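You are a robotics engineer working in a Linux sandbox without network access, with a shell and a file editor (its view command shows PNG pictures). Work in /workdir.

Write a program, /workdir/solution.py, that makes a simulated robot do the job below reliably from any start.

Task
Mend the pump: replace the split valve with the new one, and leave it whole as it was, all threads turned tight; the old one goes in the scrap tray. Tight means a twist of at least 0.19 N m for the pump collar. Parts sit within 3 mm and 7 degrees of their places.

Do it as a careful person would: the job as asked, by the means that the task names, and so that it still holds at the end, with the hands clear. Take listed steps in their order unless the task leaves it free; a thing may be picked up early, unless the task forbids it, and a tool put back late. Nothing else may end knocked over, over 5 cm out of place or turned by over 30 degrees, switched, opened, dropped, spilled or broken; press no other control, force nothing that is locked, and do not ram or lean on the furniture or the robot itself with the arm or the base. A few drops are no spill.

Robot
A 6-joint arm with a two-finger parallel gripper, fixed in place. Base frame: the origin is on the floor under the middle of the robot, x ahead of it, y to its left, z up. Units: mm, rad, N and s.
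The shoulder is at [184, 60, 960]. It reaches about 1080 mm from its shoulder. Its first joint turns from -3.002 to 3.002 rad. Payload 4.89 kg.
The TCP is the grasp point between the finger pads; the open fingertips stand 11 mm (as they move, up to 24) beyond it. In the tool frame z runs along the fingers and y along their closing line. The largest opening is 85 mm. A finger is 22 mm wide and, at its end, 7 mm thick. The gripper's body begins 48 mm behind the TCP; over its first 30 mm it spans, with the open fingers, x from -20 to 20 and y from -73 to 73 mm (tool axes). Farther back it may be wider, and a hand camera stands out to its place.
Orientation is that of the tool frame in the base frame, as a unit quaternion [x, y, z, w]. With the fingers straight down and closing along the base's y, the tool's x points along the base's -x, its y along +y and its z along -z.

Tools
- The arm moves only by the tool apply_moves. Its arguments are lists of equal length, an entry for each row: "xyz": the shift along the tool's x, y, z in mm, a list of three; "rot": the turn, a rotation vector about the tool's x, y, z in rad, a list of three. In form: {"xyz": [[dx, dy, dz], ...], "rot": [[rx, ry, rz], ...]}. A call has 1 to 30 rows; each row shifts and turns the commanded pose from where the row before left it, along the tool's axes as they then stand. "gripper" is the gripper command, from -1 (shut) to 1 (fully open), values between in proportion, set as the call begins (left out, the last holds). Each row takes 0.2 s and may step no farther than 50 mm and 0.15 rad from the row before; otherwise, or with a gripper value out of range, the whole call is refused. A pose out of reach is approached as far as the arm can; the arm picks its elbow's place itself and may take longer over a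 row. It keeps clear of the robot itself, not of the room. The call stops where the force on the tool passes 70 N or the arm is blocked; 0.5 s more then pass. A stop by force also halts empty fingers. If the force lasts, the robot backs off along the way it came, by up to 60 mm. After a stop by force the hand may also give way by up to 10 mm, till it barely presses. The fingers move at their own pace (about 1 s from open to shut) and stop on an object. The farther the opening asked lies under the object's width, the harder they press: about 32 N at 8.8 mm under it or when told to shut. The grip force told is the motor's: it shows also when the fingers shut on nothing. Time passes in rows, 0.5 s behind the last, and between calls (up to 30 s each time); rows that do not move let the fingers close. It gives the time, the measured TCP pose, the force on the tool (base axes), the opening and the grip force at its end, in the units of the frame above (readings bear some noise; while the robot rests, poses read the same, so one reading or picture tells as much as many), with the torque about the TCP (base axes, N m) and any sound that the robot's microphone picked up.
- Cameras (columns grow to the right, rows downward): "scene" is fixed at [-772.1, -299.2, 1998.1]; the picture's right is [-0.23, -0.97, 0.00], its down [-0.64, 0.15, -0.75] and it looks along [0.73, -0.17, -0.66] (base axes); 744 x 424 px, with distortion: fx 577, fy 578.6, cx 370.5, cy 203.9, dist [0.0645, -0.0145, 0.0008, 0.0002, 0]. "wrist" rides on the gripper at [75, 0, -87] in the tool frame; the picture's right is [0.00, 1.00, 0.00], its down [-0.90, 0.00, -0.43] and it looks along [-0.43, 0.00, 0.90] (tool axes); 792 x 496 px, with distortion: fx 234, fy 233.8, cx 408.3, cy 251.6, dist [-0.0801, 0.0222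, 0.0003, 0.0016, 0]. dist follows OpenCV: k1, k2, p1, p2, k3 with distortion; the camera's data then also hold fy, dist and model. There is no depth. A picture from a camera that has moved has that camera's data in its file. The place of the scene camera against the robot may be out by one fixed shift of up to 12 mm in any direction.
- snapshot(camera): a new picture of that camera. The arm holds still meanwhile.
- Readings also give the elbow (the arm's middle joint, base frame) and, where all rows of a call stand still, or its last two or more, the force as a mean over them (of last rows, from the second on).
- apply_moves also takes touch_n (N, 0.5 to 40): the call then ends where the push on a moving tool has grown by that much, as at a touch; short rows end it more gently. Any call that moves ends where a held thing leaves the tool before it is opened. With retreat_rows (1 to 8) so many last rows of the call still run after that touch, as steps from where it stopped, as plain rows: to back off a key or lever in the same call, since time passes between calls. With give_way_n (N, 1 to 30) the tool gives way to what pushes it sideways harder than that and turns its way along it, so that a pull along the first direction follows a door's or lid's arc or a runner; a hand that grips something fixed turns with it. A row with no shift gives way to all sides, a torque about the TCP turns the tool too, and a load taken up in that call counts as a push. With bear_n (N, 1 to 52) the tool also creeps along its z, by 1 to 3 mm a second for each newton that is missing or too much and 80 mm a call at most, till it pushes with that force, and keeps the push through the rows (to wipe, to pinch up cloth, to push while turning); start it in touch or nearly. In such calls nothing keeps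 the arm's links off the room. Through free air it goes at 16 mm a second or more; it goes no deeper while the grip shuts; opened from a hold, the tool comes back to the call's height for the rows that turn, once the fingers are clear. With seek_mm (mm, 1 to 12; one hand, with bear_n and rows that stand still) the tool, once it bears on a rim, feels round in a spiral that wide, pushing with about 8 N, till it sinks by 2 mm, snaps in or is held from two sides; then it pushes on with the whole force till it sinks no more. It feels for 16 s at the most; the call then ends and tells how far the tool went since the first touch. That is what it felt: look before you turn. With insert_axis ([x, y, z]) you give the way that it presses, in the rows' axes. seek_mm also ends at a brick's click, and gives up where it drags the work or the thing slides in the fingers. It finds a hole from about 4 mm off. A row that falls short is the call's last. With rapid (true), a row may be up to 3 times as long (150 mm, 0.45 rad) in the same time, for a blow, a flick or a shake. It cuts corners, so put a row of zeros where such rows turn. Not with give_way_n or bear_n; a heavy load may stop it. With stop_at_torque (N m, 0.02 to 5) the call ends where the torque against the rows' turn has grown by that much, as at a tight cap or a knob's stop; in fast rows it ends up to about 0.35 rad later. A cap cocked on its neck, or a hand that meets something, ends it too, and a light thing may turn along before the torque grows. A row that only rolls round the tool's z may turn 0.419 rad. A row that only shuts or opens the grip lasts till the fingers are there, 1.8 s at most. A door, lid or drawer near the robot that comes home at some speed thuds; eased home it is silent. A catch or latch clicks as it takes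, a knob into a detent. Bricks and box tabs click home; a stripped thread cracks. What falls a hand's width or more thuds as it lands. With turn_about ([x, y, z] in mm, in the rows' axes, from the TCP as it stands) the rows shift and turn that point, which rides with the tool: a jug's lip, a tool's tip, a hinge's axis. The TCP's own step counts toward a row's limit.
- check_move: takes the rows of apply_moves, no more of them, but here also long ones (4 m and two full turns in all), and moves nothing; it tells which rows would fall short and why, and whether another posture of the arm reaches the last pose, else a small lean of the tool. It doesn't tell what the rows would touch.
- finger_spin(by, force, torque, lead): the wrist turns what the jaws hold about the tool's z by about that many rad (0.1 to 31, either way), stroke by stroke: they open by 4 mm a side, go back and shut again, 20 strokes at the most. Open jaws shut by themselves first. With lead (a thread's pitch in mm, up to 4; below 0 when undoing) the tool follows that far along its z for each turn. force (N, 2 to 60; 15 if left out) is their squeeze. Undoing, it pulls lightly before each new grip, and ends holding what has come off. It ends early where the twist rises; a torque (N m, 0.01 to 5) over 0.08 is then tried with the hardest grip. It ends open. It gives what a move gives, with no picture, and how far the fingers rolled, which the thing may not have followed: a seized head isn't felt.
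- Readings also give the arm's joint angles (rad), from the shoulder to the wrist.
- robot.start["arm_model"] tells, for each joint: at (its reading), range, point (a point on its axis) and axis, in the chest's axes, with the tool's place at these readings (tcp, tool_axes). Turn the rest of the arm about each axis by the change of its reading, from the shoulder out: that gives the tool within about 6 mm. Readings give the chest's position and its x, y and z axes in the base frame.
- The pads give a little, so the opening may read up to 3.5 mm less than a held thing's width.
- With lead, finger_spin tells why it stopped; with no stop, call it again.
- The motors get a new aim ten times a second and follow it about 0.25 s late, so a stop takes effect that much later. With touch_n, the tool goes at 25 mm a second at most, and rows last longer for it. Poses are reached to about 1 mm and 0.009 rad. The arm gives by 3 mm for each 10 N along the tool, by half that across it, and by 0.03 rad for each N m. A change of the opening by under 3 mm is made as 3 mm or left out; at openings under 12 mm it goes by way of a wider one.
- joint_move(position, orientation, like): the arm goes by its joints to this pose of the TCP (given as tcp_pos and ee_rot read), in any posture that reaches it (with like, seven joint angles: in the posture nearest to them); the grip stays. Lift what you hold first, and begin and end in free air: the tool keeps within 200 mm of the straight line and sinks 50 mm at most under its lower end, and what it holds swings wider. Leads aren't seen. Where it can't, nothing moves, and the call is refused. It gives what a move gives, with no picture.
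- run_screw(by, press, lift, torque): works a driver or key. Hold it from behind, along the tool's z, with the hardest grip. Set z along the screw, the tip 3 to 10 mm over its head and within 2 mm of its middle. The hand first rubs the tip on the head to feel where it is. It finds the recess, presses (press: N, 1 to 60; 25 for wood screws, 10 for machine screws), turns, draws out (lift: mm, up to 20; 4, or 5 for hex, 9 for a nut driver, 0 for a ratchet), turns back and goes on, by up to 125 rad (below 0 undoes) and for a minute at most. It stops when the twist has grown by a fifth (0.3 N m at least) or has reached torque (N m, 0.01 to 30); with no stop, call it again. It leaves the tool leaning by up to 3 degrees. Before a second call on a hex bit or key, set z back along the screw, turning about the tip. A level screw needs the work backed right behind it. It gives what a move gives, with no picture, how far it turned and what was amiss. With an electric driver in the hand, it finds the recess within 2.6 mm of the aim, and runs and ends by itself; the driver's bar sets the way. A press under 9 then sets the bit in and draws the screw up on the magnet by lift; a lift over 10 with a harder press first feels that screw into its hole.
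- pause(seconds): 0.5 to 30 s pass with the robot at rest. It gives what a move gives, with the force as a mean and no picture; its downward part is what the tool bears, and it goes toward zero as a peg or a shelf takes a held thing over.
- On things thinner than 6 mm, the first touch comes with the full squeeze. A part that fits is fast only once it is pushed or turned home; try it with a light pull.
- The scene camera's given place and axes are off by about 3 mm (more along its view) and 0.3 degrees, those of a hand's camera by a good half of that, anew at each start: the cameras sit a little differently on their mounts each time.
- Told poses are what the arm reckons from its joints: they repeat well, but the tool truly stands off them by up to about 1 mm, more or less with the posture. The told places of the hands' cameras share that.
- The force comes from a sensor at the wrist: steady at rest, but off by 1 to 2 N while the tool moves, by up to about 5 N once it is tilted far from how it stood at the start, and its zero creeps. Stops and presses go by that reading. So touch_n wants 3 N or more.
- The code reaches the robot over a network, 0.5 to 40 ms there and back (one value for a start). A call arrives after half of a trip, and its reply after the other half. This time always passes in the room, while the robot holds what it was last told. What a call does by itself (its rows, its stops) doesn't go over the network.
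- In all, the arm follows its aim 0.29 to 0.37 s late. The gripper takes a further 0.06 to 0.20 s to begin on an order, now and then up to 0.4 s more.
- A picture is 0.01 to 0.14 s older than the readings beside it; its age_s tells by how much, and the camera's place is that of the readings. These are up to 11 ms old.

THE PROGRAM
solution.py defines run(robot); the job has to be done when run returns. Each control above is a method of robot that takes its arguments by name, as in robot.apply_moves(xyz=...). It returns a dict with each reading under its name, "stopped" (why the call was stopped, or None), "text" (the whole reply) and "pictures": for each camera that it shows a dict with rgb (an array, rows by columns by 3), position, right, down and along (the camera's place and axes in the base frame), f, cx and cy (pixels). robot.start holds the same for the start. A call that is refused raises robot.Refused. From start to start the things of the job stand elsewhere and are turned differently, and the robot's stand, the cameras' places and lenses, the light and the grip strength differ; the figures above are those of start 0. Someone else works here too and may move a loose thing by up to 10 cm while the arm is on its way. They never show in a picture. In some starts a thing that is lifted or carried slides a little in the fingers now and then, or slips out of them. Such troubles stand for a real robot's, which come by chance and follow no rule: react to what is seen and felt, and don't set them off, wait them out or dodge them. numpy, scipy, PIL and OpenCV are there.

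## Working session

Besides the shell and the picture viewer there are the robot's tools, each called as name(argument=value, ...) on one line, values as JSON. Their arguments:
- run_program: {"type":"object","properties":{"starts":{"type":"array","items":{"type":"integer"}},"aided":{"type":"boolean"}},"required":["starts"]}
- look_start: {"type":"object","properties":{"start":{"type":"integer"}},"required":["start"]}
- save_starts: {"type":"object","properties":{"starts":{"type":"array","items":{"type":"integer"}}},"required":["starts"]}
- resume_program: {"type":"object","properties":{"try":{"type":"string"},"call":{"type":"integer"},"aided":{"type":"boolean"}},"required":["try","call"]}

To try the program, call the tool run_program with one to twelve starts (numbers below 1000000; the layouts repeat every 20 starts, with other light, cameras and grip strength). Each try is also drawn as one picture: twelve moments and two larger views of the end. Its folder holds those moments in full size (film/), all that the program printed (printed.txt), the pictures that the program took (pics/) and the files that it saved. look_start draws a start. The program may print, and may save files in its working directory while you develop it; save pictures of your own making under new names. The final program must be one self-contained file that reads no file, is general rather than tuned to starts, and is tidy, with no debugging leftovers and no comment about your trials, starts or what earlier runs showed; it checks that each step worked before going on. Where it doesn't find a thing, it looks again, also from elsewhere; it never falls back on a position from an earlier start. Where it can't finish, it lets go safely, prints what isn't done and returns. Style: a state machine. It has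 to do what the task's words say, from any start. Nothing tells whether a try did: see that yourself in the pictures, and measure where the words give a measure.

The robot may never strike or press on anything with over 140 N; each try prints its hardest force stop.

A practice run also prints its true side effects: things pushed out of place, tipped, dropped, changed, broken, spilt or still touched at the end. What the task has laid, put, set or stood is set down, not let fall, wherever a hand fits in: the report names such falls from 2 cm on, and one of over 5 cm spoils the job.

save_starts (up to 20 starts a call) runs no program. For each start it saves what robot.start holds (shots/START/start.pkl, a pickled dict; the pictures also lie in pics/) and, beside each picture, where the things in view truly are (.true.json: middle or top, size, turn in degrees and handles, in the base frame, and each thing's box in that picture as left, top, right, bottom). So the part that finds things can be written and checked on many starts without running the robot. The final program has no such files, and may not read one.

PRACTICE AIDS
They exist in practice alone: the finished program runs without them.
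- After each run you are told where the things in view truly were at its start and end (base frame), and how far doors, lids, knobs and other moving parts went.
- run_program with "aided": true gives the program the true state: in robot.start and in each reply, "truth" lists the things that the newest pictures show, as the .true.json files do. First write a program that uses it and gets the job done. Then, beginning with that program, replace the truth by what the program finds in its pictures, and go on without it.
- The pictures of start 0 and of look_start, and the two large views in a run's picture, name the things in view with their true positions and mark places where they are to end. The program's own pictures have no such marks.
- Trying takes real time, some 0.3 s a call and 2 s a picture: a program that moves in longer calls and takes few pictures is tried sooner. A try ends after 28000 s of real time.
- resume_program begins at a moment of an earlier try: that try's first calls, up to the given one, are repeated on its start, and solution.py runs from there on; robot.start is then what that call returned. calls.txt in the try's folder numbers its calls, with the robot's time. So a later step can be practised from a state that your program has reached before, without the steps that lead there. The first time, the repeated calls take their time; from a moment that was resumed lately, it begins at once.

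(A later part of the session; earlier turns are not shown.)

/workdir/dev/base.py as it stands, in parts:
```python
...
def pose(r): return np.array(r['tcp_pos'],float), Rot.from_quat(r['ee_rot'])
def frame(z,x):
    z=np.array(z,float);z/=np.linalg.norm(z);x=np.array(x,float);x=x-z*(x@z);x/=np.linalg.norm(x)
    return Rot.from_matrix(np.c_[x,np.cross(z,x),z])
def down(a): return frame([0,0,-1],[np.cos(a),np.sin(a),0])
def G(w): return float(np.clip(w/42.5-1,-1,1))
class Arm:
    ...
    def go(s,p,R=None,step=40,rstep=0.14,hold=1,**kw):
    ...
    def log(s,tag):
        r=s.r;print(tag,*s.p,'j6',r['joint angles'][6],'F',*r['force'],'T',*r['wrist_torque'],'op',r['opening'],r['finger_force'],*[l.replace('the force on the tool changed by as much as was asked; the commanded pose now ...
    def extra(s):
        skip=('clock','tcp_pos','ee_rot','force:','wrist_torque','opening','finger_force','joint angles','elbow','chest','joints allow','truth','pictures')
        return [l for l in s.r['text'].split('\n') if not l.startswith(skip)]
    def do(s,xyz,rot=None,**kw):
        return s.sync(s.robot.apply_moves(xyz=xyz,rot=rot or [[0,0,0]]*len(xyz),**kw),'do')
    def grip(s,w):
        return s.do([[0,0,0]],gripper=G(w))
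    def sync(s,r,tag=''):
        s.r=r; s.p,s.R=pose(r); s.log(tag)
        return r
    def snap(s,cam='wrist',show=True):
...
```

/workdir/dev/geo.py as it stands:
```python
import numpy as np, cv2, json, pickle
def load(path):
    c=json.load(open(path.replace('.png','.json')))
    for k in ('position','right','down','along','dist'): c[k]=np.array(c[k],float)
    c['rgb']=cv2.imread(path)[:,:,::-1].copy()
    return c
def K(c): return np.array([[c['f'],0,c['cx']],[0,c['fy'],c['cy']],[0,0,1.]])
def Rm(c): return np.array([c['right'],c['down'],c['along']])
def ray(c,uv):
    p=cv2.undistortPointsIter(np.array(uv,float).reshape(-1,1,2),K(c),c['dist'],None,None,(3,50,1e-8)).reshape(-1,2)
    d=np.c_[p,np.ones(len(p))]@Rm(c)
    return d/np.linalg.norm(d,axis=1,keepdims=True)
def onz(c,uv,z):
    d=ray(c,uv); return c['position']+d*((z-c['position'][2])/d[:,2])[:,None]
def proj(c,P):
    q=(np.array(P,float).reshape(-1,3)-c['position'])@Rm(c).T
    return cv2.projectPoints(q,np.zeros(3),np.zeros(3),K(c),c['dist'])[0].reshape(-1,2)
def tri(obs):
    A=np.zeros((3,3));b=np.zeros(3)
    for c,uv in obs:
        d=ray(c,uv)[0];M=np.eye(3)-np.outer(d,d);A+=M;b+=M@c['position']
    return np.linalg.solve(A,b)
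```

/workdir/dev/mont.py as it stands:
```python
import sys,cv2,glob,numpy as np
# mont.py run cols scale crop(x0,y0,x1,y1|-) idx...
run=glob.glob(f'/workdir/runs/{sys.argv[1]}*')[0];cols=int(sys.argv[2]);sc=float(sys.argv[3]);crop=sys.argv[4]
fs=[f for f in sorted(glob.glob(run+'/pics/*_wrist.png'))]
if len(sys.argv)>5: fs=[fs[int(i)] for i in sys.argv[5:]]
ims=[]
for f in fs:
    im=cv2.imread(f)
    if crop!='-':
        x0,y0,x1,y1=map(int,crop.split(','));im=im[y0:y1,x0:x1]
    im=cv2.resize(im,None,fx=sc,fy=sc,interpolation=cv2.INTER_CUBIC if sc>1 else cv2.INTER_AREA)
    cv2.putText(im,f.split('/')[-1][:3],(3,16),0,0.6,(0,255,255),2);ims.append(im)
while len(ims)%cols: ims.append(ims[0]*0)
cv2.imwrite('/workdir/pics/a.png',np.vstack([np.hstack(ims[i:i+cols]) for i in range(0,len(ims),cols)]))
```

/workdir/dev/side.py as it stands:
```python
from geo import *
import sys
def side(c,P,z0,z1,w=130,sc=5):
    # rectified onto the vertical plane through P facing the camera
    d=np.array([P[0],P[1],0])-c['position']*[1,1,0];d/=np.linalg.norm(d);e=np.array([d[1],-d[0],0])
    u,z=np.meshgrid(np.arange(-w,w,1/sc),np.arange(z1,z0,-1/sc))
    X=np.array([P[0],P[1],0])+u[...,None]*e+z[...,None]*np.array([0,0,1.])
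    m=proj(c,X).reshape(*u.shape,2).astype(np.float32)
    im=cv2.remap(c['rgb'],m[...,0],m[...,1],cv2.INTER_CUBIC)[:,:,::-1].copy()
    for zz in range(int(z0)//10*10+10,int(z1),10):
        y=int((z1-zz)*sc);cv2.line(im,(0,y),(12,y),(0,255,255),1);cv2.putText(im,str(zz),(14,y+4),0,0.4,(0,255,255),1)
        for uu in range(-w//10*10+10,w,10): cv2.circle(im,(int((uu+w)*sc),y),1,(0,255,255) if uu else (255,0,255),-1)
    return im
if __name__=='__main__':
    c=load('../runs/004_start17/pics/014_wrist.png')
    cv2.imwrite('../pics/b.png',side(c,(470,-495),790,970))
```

View /workdir/pics/a.png

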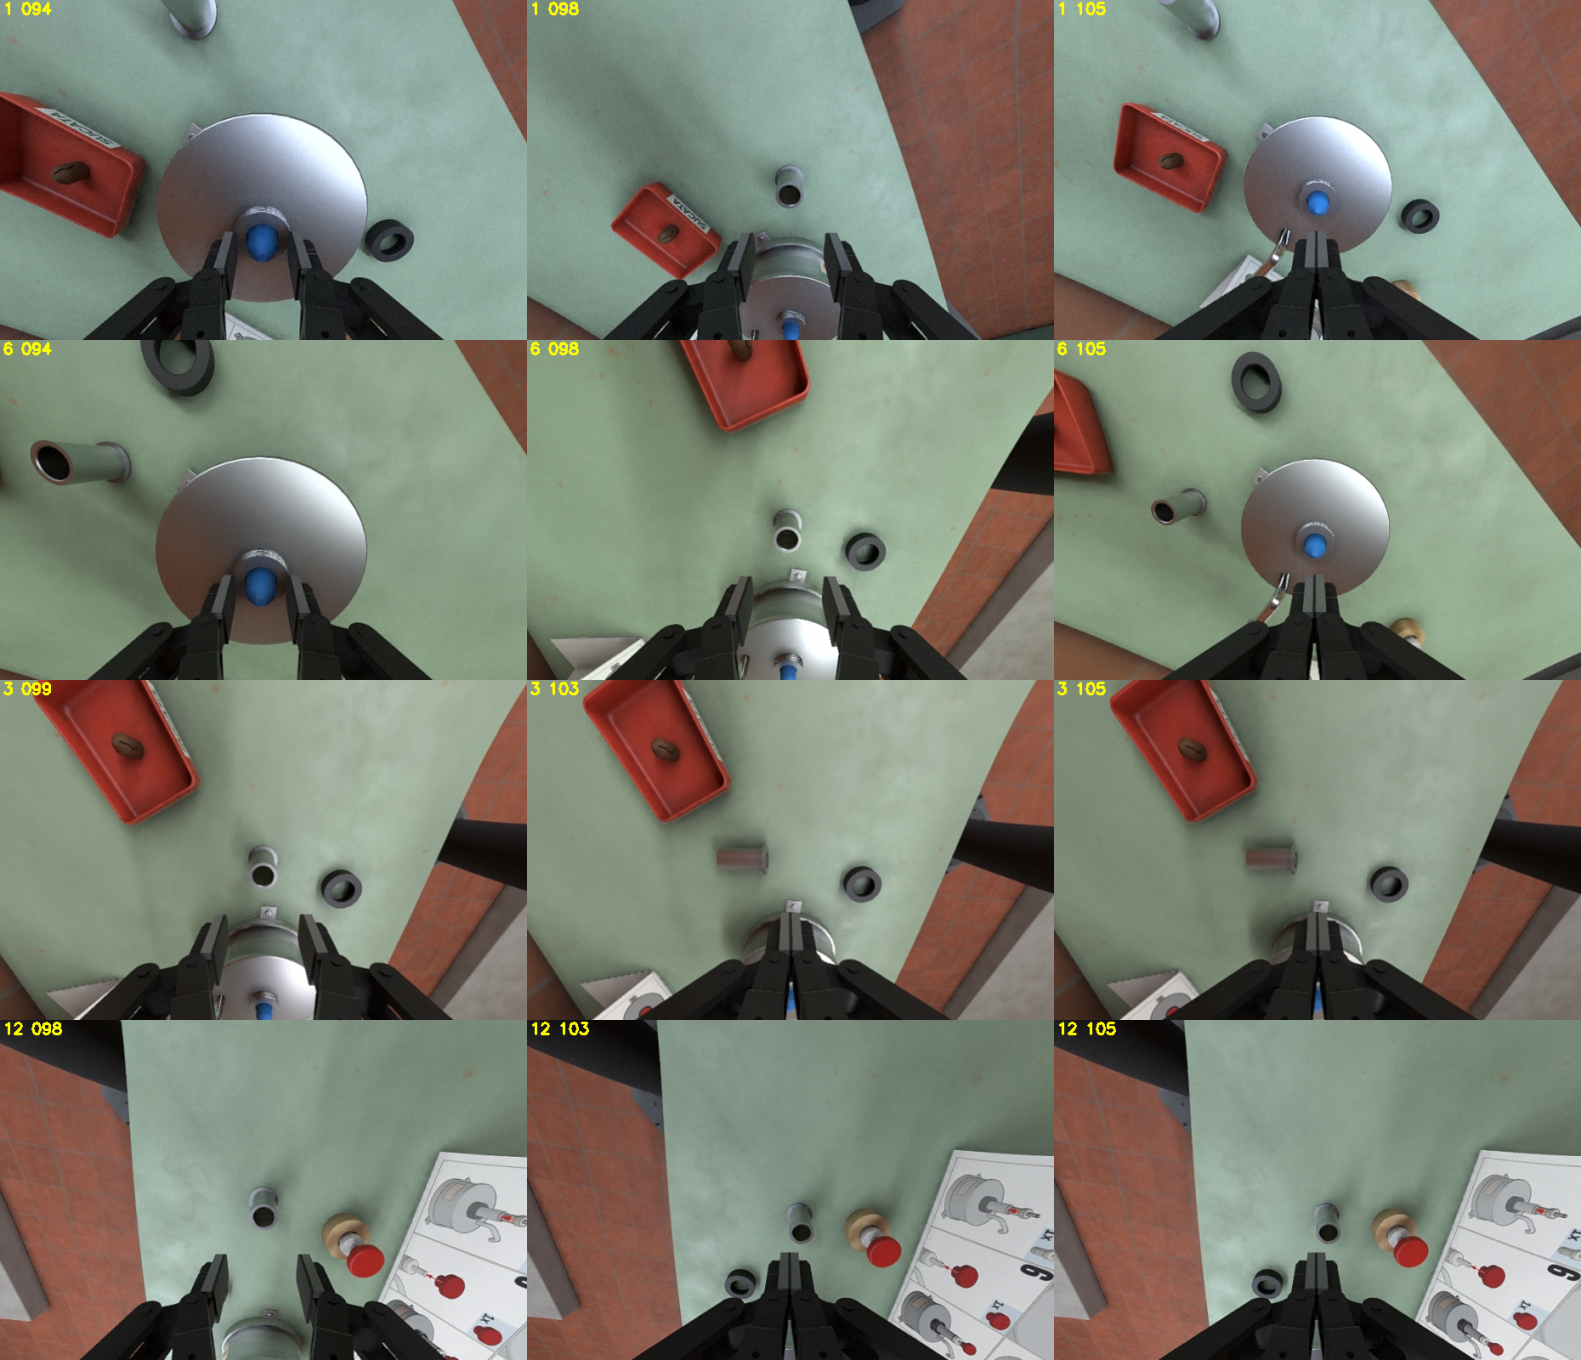

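```bash
cd /workdir; cat > dev/e8.py <<'E'
Z=np.array([0,0,1.])
def run(robot):
    import sys
    sys.stdout=open('log.txt','w')
    a=Arm(robot);go=a.go
    P=np.array([470,-495,0.]);Q=np.array([300,-340,0.]);C=np.array([430,-320,0.]);V=np.array([600,-356,0.])
    def side(p,z,ang,tilt=0.95,d=125):
        h=np.array([np.cos(ang),np.sin(ang),0]); zz=-h*np.sin(tilt)-Z*np.cos(tilt)
        R=frame(zz,-h); cam=p+z*Z-R.apply([-0.2,0,0.98])*d; t=cam-R.apply([75,0,-87])
        go([a.p[0],a.p[1],1000],gripper=1);go([t[0],t[1],1000],R);go(t);a.snap();go([a.p[0],a.p[1],1000])
    go(P+1020*Z,down(np.pi),gripper=G(56));go(P+953*Z);a.grip(0);go(P+1000*Z);a.snap();go(Q+1000*Z);go(Q+840*Z);go(Q+800*Z,step=3,touch_n=3);a.grip(56);a.snap();go(Q+960*Z);a.snap()
    go(P+960*Z,gripper=G(64));go(P+856*Z);a.grip(0)
    for i in range(6): a.do([[0,0,0]]*3,[[0,0,0.01],[0,0,0],[0,0,0]])
    for i in range(22): a.do([[0,0,0]]*3,[[0,0,-0.02],[0,0,0],[0,0,0]])
    for i in range(10): a.do([[0,0,0]]*3,[[0,0,0.04],[0,0,0],[0,0,0]])
    a.snap()
    for i in range(5):
        a.sync(robot.finger_spin(by=-25,force=30,lead=-2),'spin')
        if 'come off' in a.r['text']: break
    a.Rt=a.R
    go(P+940*Z);go(P+940*Z,down(-np.pi/2+0.3));go(P+940*Z,down(np.pi));go(C+940*Z);go(C+790*Z);go(C+750*Z,step=3,touch_n=3);a.grip(64);go(C+840*Z);a.snap();go(C+840*Z+[75,0,0]);a.snap()
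    go([a.p[0],a.p[1],1000])
    for p,z,ang in ((Q,790,np.pi/2),(V,765,np.pi/2),(P,870,np.pi/2)):
        h=np.array([np.cos(ang),np.sin(ang),0]); tilt=0.9;zz=-h*np.sin(tilt)-Z*np.cos(tilt)
        R=frame(zz,h); cam=p+z*Z-R.apply([-0.35,0,0.94])*150; t=cam-R.apply([75,0,-87])
        go([a.p[0],a.p[1],1000],gripper=1);go([t[0],t[1],1000],R);go(t,touch_n=5);a.snap();go([a.p[0],a.p[1],1000])
    sys.stdout.flush()
E
cat dev/base.py dev/e8.py > solution.py
```

```text
(no output)
```

run_program(starts=[17], aided=true)

```text
start 17: the program ran to its end; ended at 231 s after 83 calls; force stops 0; side effects: none; picture: runs/011_start17/film.png
truly, at the start (base frame, mm): new valve middle [600.0, -356.0, 757.0], turned -101.0 degrees; pump barrel middle [470.0, -495.0, 869.0], turned 180.0 degrees; pump plunger middle [470.0, -495.0, 904.0], turned 180.0 degrees; pump collar middle [470.0, -495.0, 838.0], turned 180.0 degrees; plunger top middle [470.0, -495.0, 939.0], turned 180.0 degrees; spump scrap top [233.0, -459.0, 744.0], turned -156.0 degrees
truly, at the end (base frame, mm): new valve middle [600.0, -356.0, 757.0], turned -101.0 degrees; pump barrel middle [470.0, -495.0, 869.0], turned 180.0 degrees; pump plunger middle [300.0, -340.0, 773.0], turned 180.0 degrees; pump collar middle [430.0, -320.0, 749.0], turned -173.0 degrees; plunger top middle [300.0, -340.0, 808.0], turned 180.0 degrees; spump scrap top [233.0, -459.0, 744.0], turned -156.0 degrees; scrap tray middle [233.0, -459.0, 755.0], turned -156.0 degrees; plunger rest middle [740.0, -565.0, 754.0], turned 180.0 degrees; sauce pump leaflet middle [689.0, -771.0, 873.0], turned 179.0 degrees
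```

```bash
cd /workdir; d=$(ls -d runs/*_start17 | tail -1); echo $d; ls $d; f=$(find $d -name log.txt); grep '^do' $f | sed -n '4,42p' | awk '{printf "%s:%s ",$6,$14}'; echo; grep -E 'snap|spin|stopped' $f | cut -c1-200; python3 dev/mont.py $(basename $d) 4 1.3 230,40,590,380 1 2 3 5 6 7 8 9
```

```text
runs/011_start17
calls.txt
film
film.png
log.txt
pics
printed.txt
solution.py
-1.089:0.25 -1.087:0.63 -1.086:0.78 -1.072:0.76 -1.066:0.74 -1.052:0.71 -1.054:0.06 -1.059:-0.34 -1.082:-0.33 -1.103:-0.35 -1.121:-0.34 -1.143:-0.32 -1.162:-0.33 -1.182:-0.3 -1.206:-0.29 -1.223:-0.28 -1.241:-0.25 -1.267:-0.24 -1.286:-0.24 -1.306:-0.22 -1.326:-0.21 -1.346:-0.2 -1.367:-0.17 -1.389:-0.16 -1.41:-0.14 -1.429:-0.12 -1.454:-0.09 -1.468:-0.1 -1.436:0.14 -1.4:0.18 -1.361:0.19 -1.323:0.22 -1.285:0.23 -1.243:0.28 -1.204:0.31 -1.162:0.34 -1.127:0.34 -1.087:0.36 -0.991:0.02 
  snap new valve ((600, -356, 757), 0, 259) pump barrel ((470, -495, 869), 0, 180) pump plunger ((470, -495, 950), 0, 180) pump collar ((470, -495, 838), 0, 180) plunger top ((470, -495, 985), 0, 180)
go 299.6 -340.2 822.9 j6 -1.286 F 0.5 -0.5 1.3 T 0.05 0.04 0.01 op 39.7 40.5 stopped in row 8: touch
  snap pump plunger ((300, -340, 773), 0, 180) plunger top ((300, -340, 808), 0, 180)
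  snap
  snap pump collar ((470, -495, 838), 0, 182)
spin 470.3 -495.0 862.3 j6 -2.665 F 0.3 -0.4 -0.1 T 0.04 0.03 0.0 op 64.8 0.1 fingers rolled: -14.155 strokes: 6
spin 470.1 -494.9 870.0 j6 -2.663 F -0.3 -0.6 -0.1 T 0.07 -0.04 -0.01 op 52.1 43.1 fingers rolled: -6.283 strokes: 3 stopped: it has come off its thread and is still held
go 430.6 -320.4 771.0 j6 -0.991 F 0.5 0.2 0.9 T -0.06 0.06 0.01 op 51.5 41.4 stopped in row 9: touch
  snap pump collar ((430, -320, 749), 0, 187)
  snap
  snap
  snap
  snap
```

View /workdir/pics/a.png

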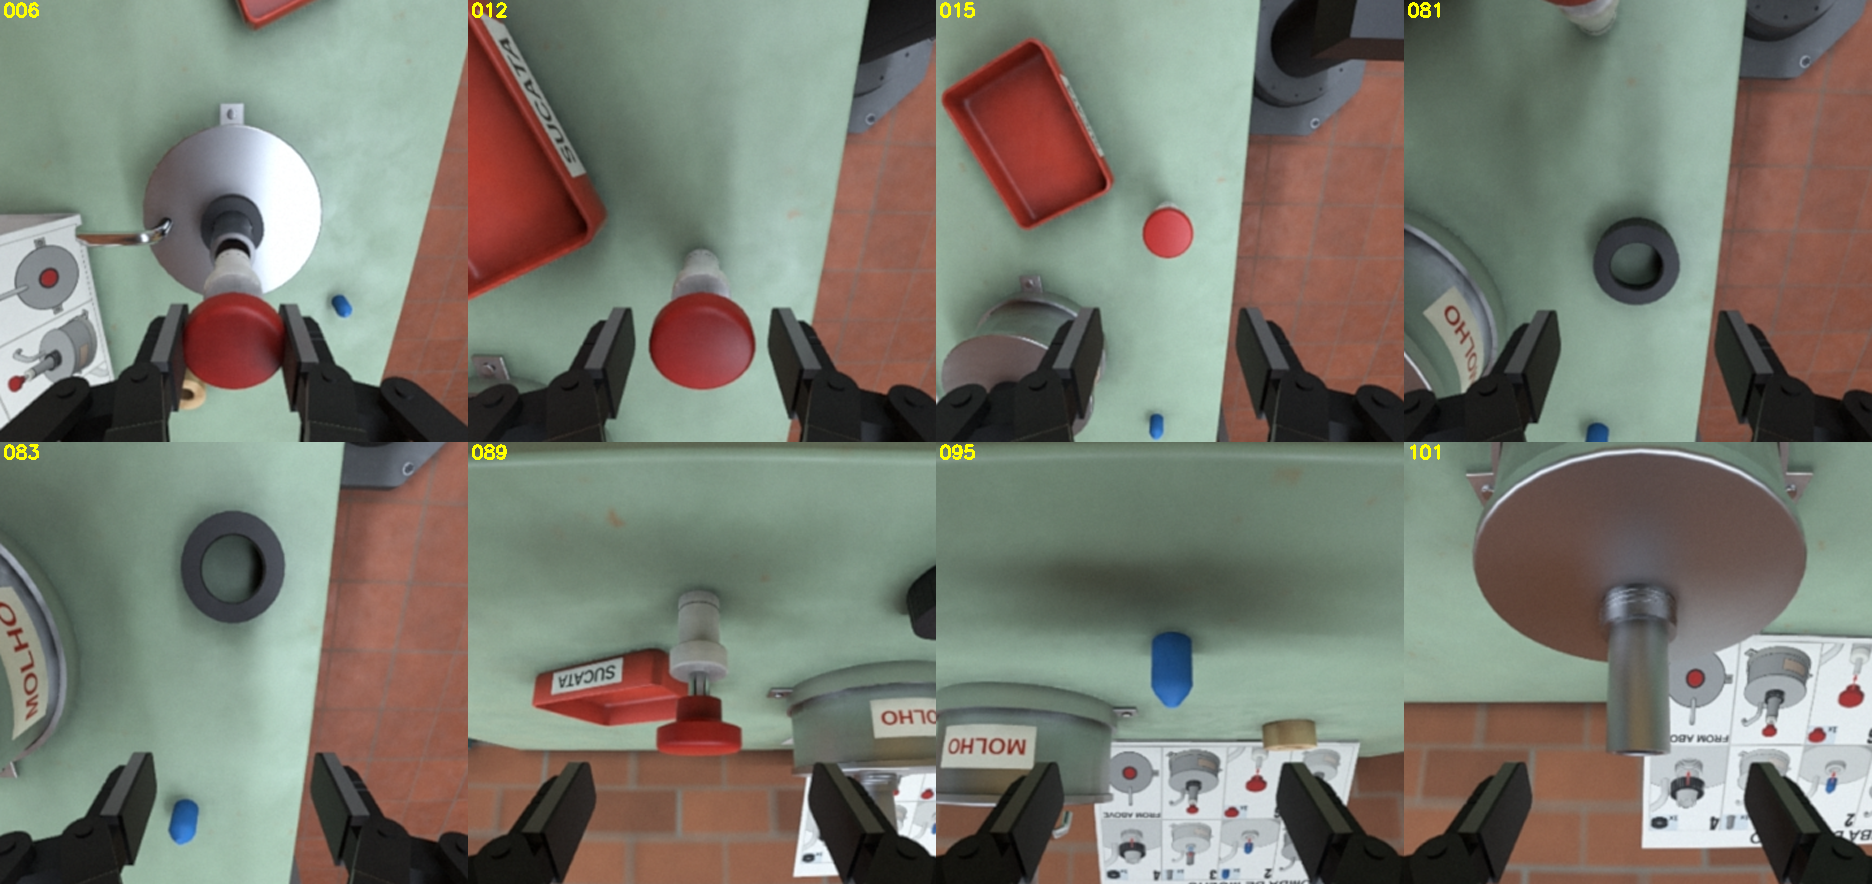

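```bash
cd /workdir/dev; python3 - <<'E'
from side import *
d='../runs/011_start17/pics/'
a=side(load(d+'089_wrist.png'),(300,-340),730,830,30,8)
b=side(load(d+'095_wrist.png'),(600,-356),730,830,30,8)
c=side(load(d+'101_wrist.png'),(470,-495),810,910,30,8)
def top(c,P,z,w,sc):
    u,v=np.meshgrid(np.arange(-w,w,1/sc),np.arange(-w,w,1/sc))
    m=proj(c,np.stack([P[0]+u,P[1]-v,z+0*u],-1)).reshape(*u.shape,2).astype(np.float32)
    im=cv2.remap(c['rgb'],m[...,0],m[...,1],cv2.INTER_CUBIC)[:,:,::-1].copy()
    for x in range(-w//10*10+10,w,10):
        for y in range(-w//10*10+10,w,10): cv2.circle(im,(int((x+w)*sc),int((y+w)*sc)),1,(0,255,255),-1)
    return im
t=[top(load(d+'083_wrist.png'),(430,-320),759,30,6),top(load('../runs/007_start17/pics/128_wrist.png'),(470,-495),837,30,6),top(load('../runs/007_start17/pics/083_wrist.png'),(470,-495),901,30,6),top(load('../runs/007_start17/pics/128_wrist.png'),(470,-495),825,90,2)]
cv2.imwrite('../pics/b.png',np.vstack([np.hstack([a,b,c]),np.hstack(t)]))
E
```

```text
(no output)
```

View /workdir/pics/b.png

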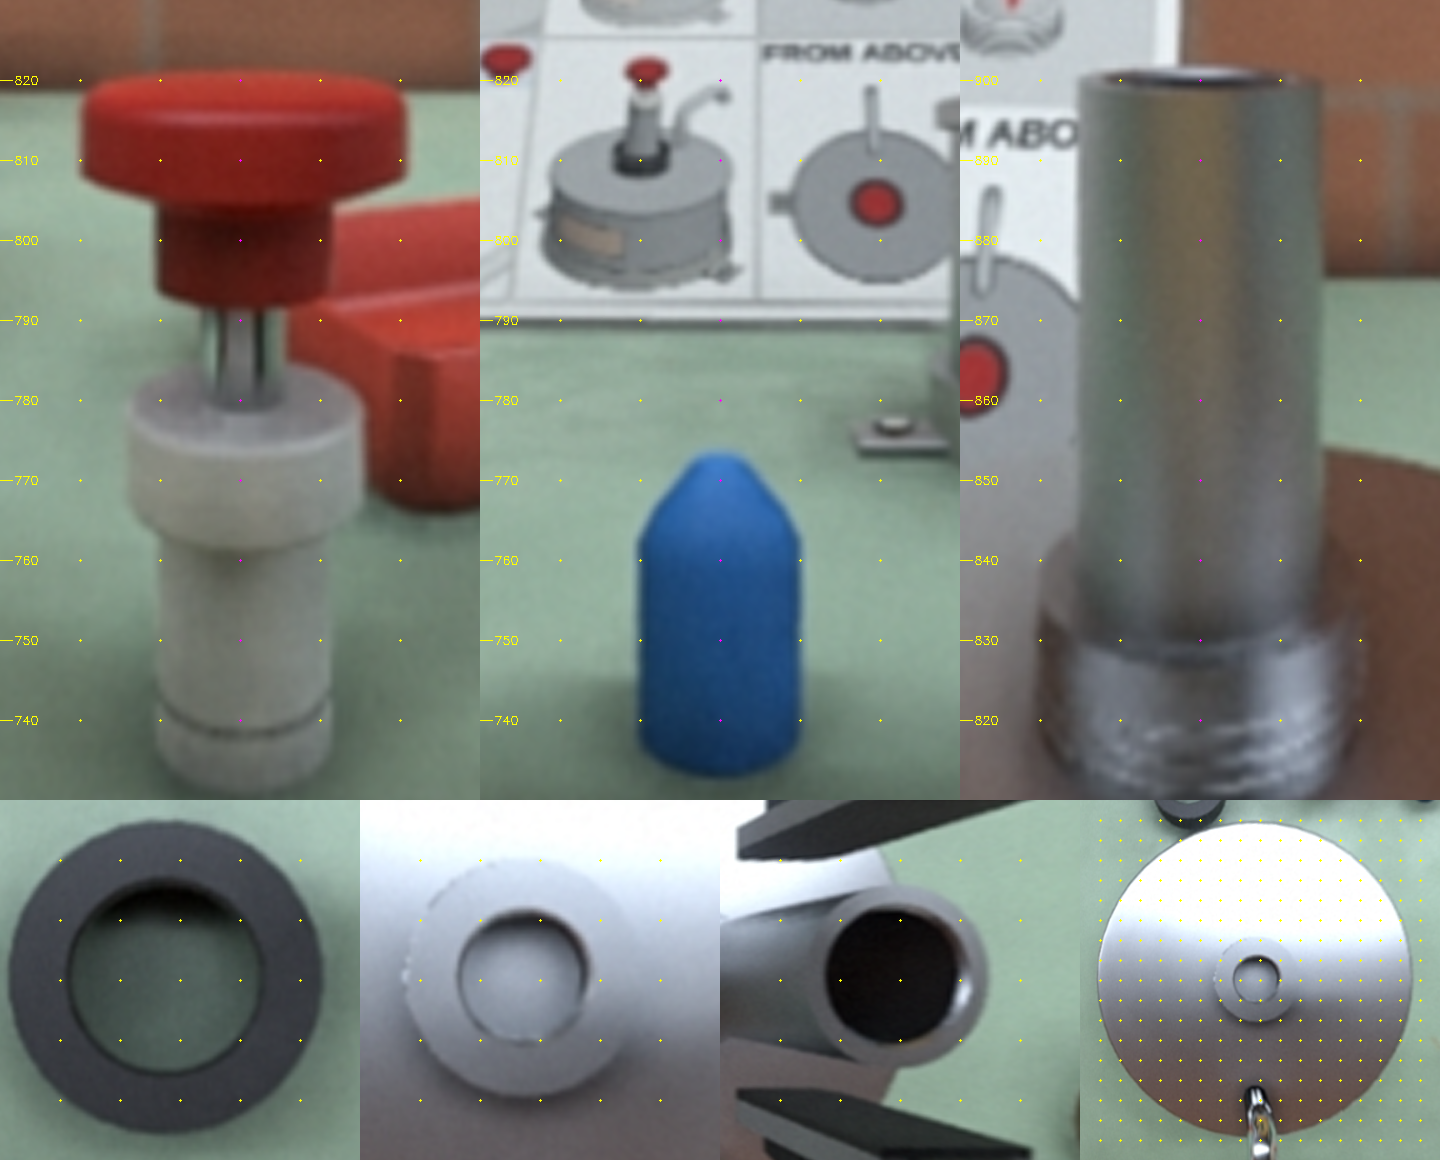

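```bash
cd /workdir/dev; cat > p1_vision.py <<'E'
"""Mend the sauce pump: strip it, swap the split valve for the new one, rebuild it.

Units are mm, rad and N, in the robot's base frame unless a name says otherwise.
Every part is a solid of revolution; its pose is its foot (the middle of its
underside) and its axis (a unit vector from the foot towards its top).
"""
import itertools

import cv2
import numpy as np
from scipy.spatial.transform import Rotation

UP = np.array([0.0, 0.0, 1.0])
TOOL_X, TOOL_Y, TOOL_Z = np.eye(3)
STILL = np.zeros(3)


# ---------------------------------------------------------------- geometry

def unit(v):
    return v / np.linalg.norm(v, axis=-1, keepdims=True)


def level(angle):
    """The horizontal unit vector with this bearing."""
    return np.array([np.cos(angle), np.sin(angle), 0.0])


def bearing(v):
    return np.arctan2(v[1], v[0])


def wrap(angle):
    return (angle + np.pi) % (2 * np.pi) - np.pi


def span(a, b):
    """Horizontal distance between points."""
    return np.linalg.norm((np.asarray(a) - b)[..., :2], axis=-1)


def at_height(point, z):
    return np.array([point[0], point[1], z])


def turn(rotvec):
    return Rotation.from_rotvec(rotvec).as_matrix()


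def frame(z, x):
    """A rotation matrix with this z axis, and its x axis as near to x as can be."""
    x = x - z * (x @ z)
    x = unit(x if np.linalg.norm(x) > 1e-6 else np.cross(z, [0.6, 0.8, 0.1]))
    return np.column_stack([x, np.cross(z, x), z])


def grid(*axes):
    return np.array(list(itertools.product(*axes)), float)


class Shape:
    """A solid of revolution, given by its anticlockwise (radius, height) profile."""

    CELLS_PER_MM = 4

    def __init__(self, profile):
        self.profile = np.array(profile, float)
        self.radius, self.height = self.profile.max(axis=0)
        sides = unit(np.roll(self.profile, -1, axis=0) - self.profile)
        self.normals = np.column_stack([sides[:, 1], -sides[:, 0]])
        cells = np.round(self.profile * self.CELLS_PER_MM).astype(np.int32)
        solid = cv2.fillPoly(np.zeros(cells.max(axis=0)[::-1] + 4, np.uint8), [cells], 1)
        self.solid = cv2.erode(solid, np.ones((5, 5), np.uint8)) > 0

    def outline(self, foot, axis, eye, step):
        """Points and tangents of the contours and sharp rims that show from eye."""
        axes = frame(axis, eye - foot)
        eye = (eye - foot) @ axes
        points, tangents = [], []
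        for i, (r, h) in enumerate(self.profile):
            before, after = self.normals[i - 1], self.normals[i]
            if r > 2 and before[0] * after[1] - before[1] * after[0] > 0:
                phi = np.linspace(0, 2 * np.pi, 2 * int(np.pi * r / step + 2), endpoint=False)
                facing = [n[0] * (eye[0] * np.cos(phi) - r) + n[1] * (eye[2] - h) > 0
                          for n in (before, after)]
                sharp = before @ after < 0.5
                phi = phi[facing[0] | facing[1] if sharp else facing[0] ^ facing[1]]
                points.append(np.column_stack([r * np.cos(phi), r * np.sin(phi), h + 0 * phi]))
                tangents.append(np.column_stack([-np.sin(phi), np.cos(phi), 0 * phi]))
            if after[0] > 0.1:
                cos = (r - after[1] / after[0] * (eye[2] - h)) / max(eye[0], 1e-6)
                r_end, h_end = self.profile[(i + 1) % len(self.profile)]
                count = max(1, round(np.hypot(r_end - r, h_end - h) / step))
                for sin in np.sqrt(1 - cos ** 2) * np.array([1, -1]) if abs(cos) < 1 else ():
                    start = np.array([r * cos, r * sin, h])
                    line = np.array([r_end * cos, r_end * sin, h_end]) - start
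                    points.append(start + np.outer((np.arange(count) + 0.5) / count, line))
                    tangents.append(np.tile(unit(line), (count, 1)))
        points, tangents = np.vstack(points), np.vstack(tangents)
        shown = ~self.hides(points, eye)
        return foot + points[shown] @ axes.T, tangents[shown] @ axes.T

    def hides(self, points, eye):
        """Which points the solid hides from eye, both in the solid's own frame."""
        depths = np.arange(1.0, np.hypot(2 * self.radius, self.height), 2.0)
        rays = points[:, None] + unit(eye - points)[:, None] * depths[:, None]
        col = (np.hypot(rays[..., 0], rays[..., 1]) * self.CELLS_PER_MM).astype(int)
        row = np.floor(rays[..., 2] * self.CELLS_PER_MM).astype(int)
        rows, cols = self.solid.shape
        inside = self.solid[np.clip(row, -1, rows - 1), np.minimum(col, cols - 1)]
        return inside.any(axis=1)

    def slices(self, foot, axis):
        """The outer surface, as point sets whose convex hulls make up the solid."""
        phi = np.linspace(0, 2 * np.pi, 24, endpoint=False)
        ring = np.column_stack([np.cos(phi), np.sin(phi), 0 * phi]) @ frame(axis, TOOL_X).T
        ends = zip(self.profile, np.roll(self.profile, -1, axis=0), self.normals)
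        return [np.vstack([foot + h * axis + r * ring for r, h in (a, b)])
                for a, b, normal in ends if normal[0] > 0.1]


VALVE = Shape([(0, 0), (10, 0), (10, 23.5), (3.2, 33), (0, 34)])
BARREL = Shape([(11.5, 0), (19.5, 0), (19.5, 4), (15, 4), (15, 64), (11.5, 64)])
COLLAR = Shape([(20.5, 0), (26, 0), (26, 19), (16.3, 19), (16.3, 13), (20.5, 13)])
PLUNGER = Shape([(0, 0), (10.8, 0), (10.8, 30), (14.5, 30), (14.5, 40), (5, 40), (5, 56),
                 (11, 56), (11, 70), (20, 70), (20, 77), (19.1, 79.1), (17, 80), (0, 80)])
TANK = Shape([(0, 0), (81, 0), (78.5, 85), (0, 85)])
# The whole pump from its lid up, with its foot on the table.
PUMP = Shape([(0, 84), (78.5, 84), (78.5, 85), (20, 85), (20, 88), (26, 88), (26, 107),
              (15, 107), (15, 171), (5, 171), (5, 187), (11, 187), (11, 201), (20, 201),
              (20, 208), (19.1, 210.1), (17, 211), (0, 211)])

# Heights over the table.
LID, NECK_TOP, SPOUT_TOP, TRAY_FLOOR, TRAY_RIM, CARD_TOP = 85, 97, 128, 4, 30, 270
TRAY_SIZE = np.array([130.0, 100.0])


def fingertip(opening):
    """How far the fingertips stand beyond the TCP."""
    return np.sqrt(57.2 ** 2 - (opening / 2 - 5.5) ** 2) - 32.8


# ---------------------------------------------------------------- pictures

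class View:
    """One picture with its camera, and its colours taken against the table's."""

    def __init__(self, reply, camera="wrist", shift=STILL):
        picture = reply["pictures"][camera]
        self.tcp = np.array(reply["tcp_pos"], float)
        self.rot = Rotation.from_quat(reply["ee_rot"]).as_matrix()
        self.eye = np.array(picture["position"], float) + self.rot @ shift
        self.axes = np.array([picture[k] for k in ("right", "down", "along")], float)
        self.focal = np.array([picture["f"], picture.get("fy", picture["f"])])
        self.centre = np.array([picture["cx"], picture["cy"]])
        self.dist = np.array(picture.get("dist", np.zeros(5)), float)
        self.rgb = np.asarray(picture["rgb"], np.float32)
        self.size = self.rgb.shape[:2]
        self.clear = np.ones(self.size, bool)
        if camera == "wrist":
            self.clear = ~self.mask(self.hand_solids(reply["opening"]), grow=1)
        self.measure_colours()
        self.gradients = {}

    def hand_solids(self, opening):
        half, tip = opening / 2, fingertip(opening)
        solids = [grid((-24, 24), (-60, 60), (-48, -75))]
        for side in (np.array([1, 1, 1]), np.array([1, -1, 1])):
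            pad = grid((-11, 11), (half, half + 7.5), (tip, tip - 38))
            back = grid((-8, 8), (half + 7, half + 15), (tip - 20, tip - 38))
            links = np.vstack([grid((-19, 19), (half - 1, half + 28), (tip - 40, tip - 46)),
                               grid((-22, 22), (3, 90), (-75,))])
            solids += [np.vstack([pad, back]) * side, links * side]
        return [self.tcp + solid @ self.rot.T for solid in solids]

    def measure_colours(self):
        """Sets redness, blueness and lightness as log ratios to the green table top."""
        r, g, b = np.log(cv2.GaussianBlur(self.rgb, (0, 0), 0.8) + 8).transpose(2, 0, 1)
        red, blue = r - g, b - g
        green = (self.clear & (g > np.log(70)) & (red < -0.04) & (red > -0.42)
                 & (blue < 0.02) & (red + blue < -0.14))
        usual = [np.median(c[green]) for c in (red, blue, g)] if green.sum() > 1500 else \
            [-0.18, -0.15, np.log(175)]
        self.red, self.blue, self.light = red - usual[0], blue - usual[1], g - usual[2]
        self.white = np.exp(usual[2])
        self.table = (self.clear & (np.hypot(self.red, self.blue) < 0.085)
                      & (self.light > -0.75) & (green.sum() > 1500))

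    def project(self, points):
        local = (points - self.eye) @ self.axes.T
        flat = np.clip(local[..., :2] / np.maximum(local[..., 2:], 1.0), -4, 4)
        x, y = flat[..., 0], flat[..., 1]
        k1, k2, p1, p2, k3 = self.dist
        r2 = np.minimum(x * x + y * y, 4.5)
        radial = 1 + r2 * (k1 + r2 * (k2 + r2 * k3))
        bent = np.stack([x * radial + 2 * p1 * x * y + p2 * (r2 + 2 * x * x),
                         y * radial + p1 * (r2 + 2 * y * y) + 2 * p2 * x * y], axis=-1)
        return np.where(local[..., 2:] > 1.0, bent * self.focal + self.centre, -1e3)

    def rays(self, pixels):
        flat = ((np.reshape(pixels, (-1, 1, 2)) - self.centre) / self.focal).astype(float)
        flat = cv2.undistortPointsIter(flat, np.eye(3), self.dist, None, None, (3, 30, 1e-6))
        return unit(np.column_stack([flat[:, 0], np.ones(len(flat))]) @ self.axes)

    def on_plane(self, pixels, z):
        """Where these pixels meet the level plane at height z."""
        rays = self.rays(pixels)
        return self.eye + rays * ((z - self.eye[2]) / np.minimum(rays[:, 2:], -1e-3))

    def pixel_size(self, point):
        return max((point - self.eye) @ self.axes[2], 1.0) / self.focal[0]

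    def sample(self, image, pixels):
        """The image at the nearest pixels; zero outside the picture."""
        col, row = np.moveaxis(np.round(pixels).astype(int), -1, 0)
        inside = (col >= 0) & (row >= 0) & (col < self.size[1]) & (row < self.size[0])
        return image[row * inside, col * inside] * inside

    def mask(self, solids, grow=0):
        """The pixels that these convex point sets cover."""
        image = np.zeros(self.size, np.uint8)
        for solid in solids:
            if ((solid - self.eye) @ self.axes[2]).min() > 5:
                hull = cv2.convexHull(np.round(self.project(solid) * 4).astype(np.int32))
                cv2.fillConvexPoly(image, hull, 1, shift=2)
        return cv2.dilate(image, np.ones((2 * grow + 1,) * 2, np.uint8)) > 0

    def blobs(self, mask, least=12):
        """The outer contours of the patches of a mask."""
        mask = cv2.morphologyEx((mask & self.clear).astype(np.uint8), cv2.MORPH_CLOSE,
                                np.ones((3, 3), np.uint8))
        contours, nesting = cv2.findContours(mask, cv2.RETR_CCOMP, cv2.CHAIN_APPROX_NONE)
        return [c for i, c in enumerate(contours)
                if nesting[0, i, 3] < 0 and cv2.contourArea(c) >= least]

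    def edge_strength(self, points, tangents, blur):
        """How strongly the picture shows an edge along each tangent (arrays of n by m)."""
        if blur not in self.gradients:
            fine = cv2.resize(self.rgb / self.white, None, fx=2, fy=2, interpolation=cv2.INTER_CUBIC)
            fine = cv2.GaussianBlur(fine, (0, 0), 2 * blur)
            gain = np.hypot(blur, 0.8) / 4
            dx, dy = (cv2.Sobel(fine, cv2.CV_32F, *d, scale=gain) for d in ((1, 0), (0, 1)))
            self.gradients[blur] = np.dstack([np.einsum("ijk,ijk->ij", a, b)
                                              for a, b in ((dx, dx), (dx, dy), (dy, dy))])
        pixels = self.project(points)
        tx, ty = np.moveaxis(unit(self.project(points + 0.3 * tangents) - pixels + 1e-9), -1, 0)
        where = (2 * pixels + 0.5).astype(np.float32)
        xx, xy, yy = np.moveaxis(cv2.remap(self.gradients[blur], where, None, cv2.INTER_LINEAR), -1, 0)
        along = np.maximum(xx * tx * tx + 2 * xy * tx * ty + yy * ty * ty, 0)
        across = np.maximum(xx + yy - along, 0)
        return np.maximum(np.sqrt(across) - np.sqrt(along), 0)


class Fit:
    """A shape's pose as one view shows it; support is the share of its edges seen."""

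    def __init__(self, foot, axis, score=0.0, support=0.0):
        self.foot, self.axis, self.score, self.support = foot, axis, score, support


def best_step(view, shape, pose, freedoms, steps, blur, usable, cost=None):
    """The best of the poses that these steps along the freedoms lead to.

    A freedom is a shift and a turn about the shape's middle, as one row of six.
    """
    middle = pose.foot + pose.axis * shape.height / 2
    spacing = max(1.5 * blur, 1.5) * view.pixel_size(middle)
    points, tangents = shape.outline(pose.foot, pose.axis, view.eye, spacing)
    keep = view.sample(usable, view.project(points))
    if keep.sum() < max(12, 0.25 * len(keep)):
        return Fit(pose.foot, pose.axis)
    moves = steps @ freedoms
    turns = turn(moves[:, 3:])
    moved = (points[keep] - middle) @ turns.transpose(0, 2, 1) + (middle + moves[:, :3])[:, None]
    strength = view.edge_strength(moved, tangents[keep] @ turns.transpose(0, 2, 1), blur)
    axes = turns @ pose.axis
    feet = middle + moves[:, :3] - axes * shape.height / 2
    scores = np.log1p(strength / 0.04).mean(axis=1) - (cost(feet, axes) if cost else 0)
    best = np.argmax(scores)
    return Fit(feet[best], axes[best], scores[best], (strength[best] > 0.025).mean())


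def fit(view, shape, pose, freedoms, reach, usable=None, cost=None):
    """Fits the shape's edges to the picture, from pose and up to reach steps away."""
    usable = view.clear if usable is None else usable
    pixel = view.pixel_size(pose.foot + pose.axis * shape.height / 2)
    starts = [pose]
    if reach > 2 * pixel:
        count = min(int(np.ceil(reach / (2 * pixel))), 12 if len(freedoms) < 3 else 6)
        wide = grid(*[np.linspace(-reach, reach, 2 * count + 1)] * len(freedoms))
        starts.append(best_step(view, shape, pose, freedoms, wide, 1.6, usable, cost))
    near = grid(*[(0, -1, 1, -2, 2)] * len(freedoms))
    fits = []
    for found in starts:
        for size in (0.9, 0.7, 0.4, 0.25, 0.12):
            found = best_step(view, shape, found, freedoms, near * size * pixel, 0.6, usable, cost)
        fits.append(found)
    return max(fits, key=lambda found: found.score)


SLIDE = np.eye(6)[:2]
SHIFT = np.eye(6)[:3]


def slide_and_swing(shape):
    return np.vstack([SLIDE, np.r_[STILL, UP * 2 / shape.height]])


def centroid(contour):
    moments = cv2.moments(contour)
    return np.array([moments["m10"], moments["m01"]]) / moments["m00"]


def sight_pump(view):
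    """The best fit of the whole pump under any red patch that could be its knob."""
    fits = []
    for blob in view.blobs(view.red > 1.05, least=60):
        _, (width, length), _ = cv2.minAreaRect(blob)
        if min(width, length) < 0.5 * max(width, length):
            continue
        ray = view.rays(centroid(blob))[0]
        distance = 20 / np.sqrt(1 - np.median(view.rays(blob) @ ray) ** 2) * 0.93
        if not 90 < distance < 700 or ray[2] > -0.4:
            continue
        foot = view.eye + ray * distance - (PUMP.height - 5) * UP
        along_ray = np.vstack([SLIDE, np.r_[4 * ray, STILL]])
        fits.append(fit(view, PUMP, Fit(foot, UP), along_ray, 0.035 * distance))
    return max(fits, key=lambda found: found.score, default=None)
E
cat > vt.py <<'E'
from p1_vision import *
import json,glob,pickle
def reply(path,opening):
    c=json.load(open(path.replace('.png','.json')));c['rgb']=cv2.imread(path)[:,:,::-1].copy()
    A=np.array([c['right'],c['down'],c['along']]).T
    N=np.array([[0,1,0],[-0.9027,0,-0.4302],[-0.4302,0,0.9027]]).T
    R=Rotation.from_matrix(A@N.T)
    return {'pictures':{'wrist':c},'tcp_pos':np.array(c['position'])-R.apply([75,0,-87]),'ee_rot':R.as_quat(),'opening':opening}
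def draw(v,items,sc=3,box=None,mask=True):
    im=cv2.resize(v.rgb.astype(np.uint8)[:,:,::-1],None,fx=sc,fy=sc,interpolation=cv2.INTER_CUBIC)
    if mask:
        cs,_=cv2.findContours(cv2.resize((~v.clear).astype(np.uint8),None,fx=sc,fy=sc,interpolation=cv2.INTER_NEAREST),cv2.RETR_LIST,1);cv2.drawContours(im,cs,-1,(255,0,255),1)
    for sh,f in items:
        if f is None: continue
        p,_=sh.outline(f.foot,f.axis,v.eye,1.5*v.pixel_size(f.foot))
        for u in v.project(p): cv2.circle(im,tuple(np.round((u+0.5)*sc-0.5).astype(int).tolist()),1 if sc>2 else 0,(0,255,255),-1)
    if box is not None:
        x,y,w=box;im=cv2.copyMakeBorder(im,*[int(w*sc)]*4,0);im=im[int(y*sc):int(y*sc)+int(2*w*sc),int(x*sc):int(x*sc)+int(2*w*sc)]
    return np.ascontiguousarray(im)
def tile(ims,cols,name='a'):
    ims=list(ims)
    while len(ims)%cols: ims.append(ims[0]*0)
    cv2.imwrite(f'/workdir/pics/{name}.png',np.vstack([np.hstack(ims[i:i+cols]) for i in range(0,len(ims),cols)]))
E
python3 - <<'E'
from vt import *
import time
tile([draw(View(reply(f'../runs/004_start17/pics/{n}_wrist.png',w)),[],1)[200:] for n,w in (('031',85),('036',60.5),('040',40.3),('045',20.5))],2)
for s in (0,1,3,6,12,13):
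    P=[t for t in json.load(open(f'../shots/{s}/pics/000_wrist.true.json'))['things']+json.load(open(f'../shots/{s}/pics/000_scene.true.json'))['things'] if t['name']=='pump barrel'][0]['centre']
    for i,f in enumerate(sorted(glob.glob(f'../runs/010_start{s}/pics/*_wrist.png'))[:5]):
        t=time.time();v=View(reply(f,85 if i<2 else 56));r=sight_pump(v)
        print(s,i,None if r is None else (np.round(r.foot-[P[0],P[1],740],1),round(r.score,2),round(r.support,2)),round(time.time()-t,2))
E
```

```text
0 0 (array([  5.9,  -9.2, -16.1]), np.float64(1.51), np.float64(0.92)) 0.92
0 1 (array([  3.5,  -8. , -11.2]), np.float64(1.5), np.float64(0.91)) 0.37
0 2 (array([ 0.6, -3.1, -7. ]), np.float64(1.67), np.float64(0.93)) 0.4
0 3 None 0.04
0 4 (array([-2.1, -1.5, -7.1]), np.float64(1.65), np.float64(0.94)) 0.42
1 0 (array([-225.9,  -44.8,  -90.5]), np.float64(0.25), np.float64(0.16)) 0.33
1 1 (array([ 3. , -3.1, -7.1]), np.float64(1.59), np.float64(0.88)) 0.67
1 2 (array([-0. ,  0.2, -1.6]), np.float64(1.75), np.float64(0.93)) 0.69
1 3 None 0.03
1 4 (array([ 2.7,  2.2, 19.5]), np.float64(0.58), np.float64(0.35)) 0.42
3 0 None 0.03
3 1 (array([ 1.4, -2.2, -5.3]), np.float64(1.51), np.float64(0.95)) 0.62
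3 2 (array([-1.3,  0.5,  0.1]), np.float64(1.61), np.float64(0.94)) 0.8
3 3 (array([-0.6, -1. , -0.6]), np.float64(1.62), np.float64(0.91)) 0.44
3 4 (array([ 0.4,  0.7, -0.3]), np.float64(1.72), np.float64(0.93)) 0.61
6 0 (array([   2.5, -405.3,   60.9]), np.float64(0.2), np.float64(0.11)) 0.42
6 1 (array([ 1.2, -0.1, -0.7]), np.float64(1.64), np.float64(0.93)) 0.83
6 2 (array([1.5, 0.3, 0.4]), np.float64(1.76), np.float64(0.93)) 1.06
6 3 None 0.04
6 4 (array([-0.3, -0.7, -0.2]), np.float64(1.72), np.float64(0.93)) 0.42
12 0 None 0.03
12 1 (array([-1.2, -1.2, -2.3]), np.float64(1.61), np.float64(0.93)) 0.4
12 2 (array([-0.2,  0.2, -2.6]), np.float64(1.76), np.float64(0.94)) 0.67
12 3 (array([-0.4,  0.3, -2.6]), np.float64(1.7), np.float64(0.9)) 0.74
12 4 None 0.04
13 0 None 0.03
13 1 (array([-242.2,   98.1,   58. ]), np.float64(0.18), np.float64(0.09)) 0.49
13 2 (array([-2.3, -1.6, -0.6]), np.float64(1.81), np.float64(0.93)) 0.77
13 3 None 0.04
13 4 (array([-2.1,  0.7, -1.4]), np.float64(1.72), np.float64(0.95)) 0.43
```

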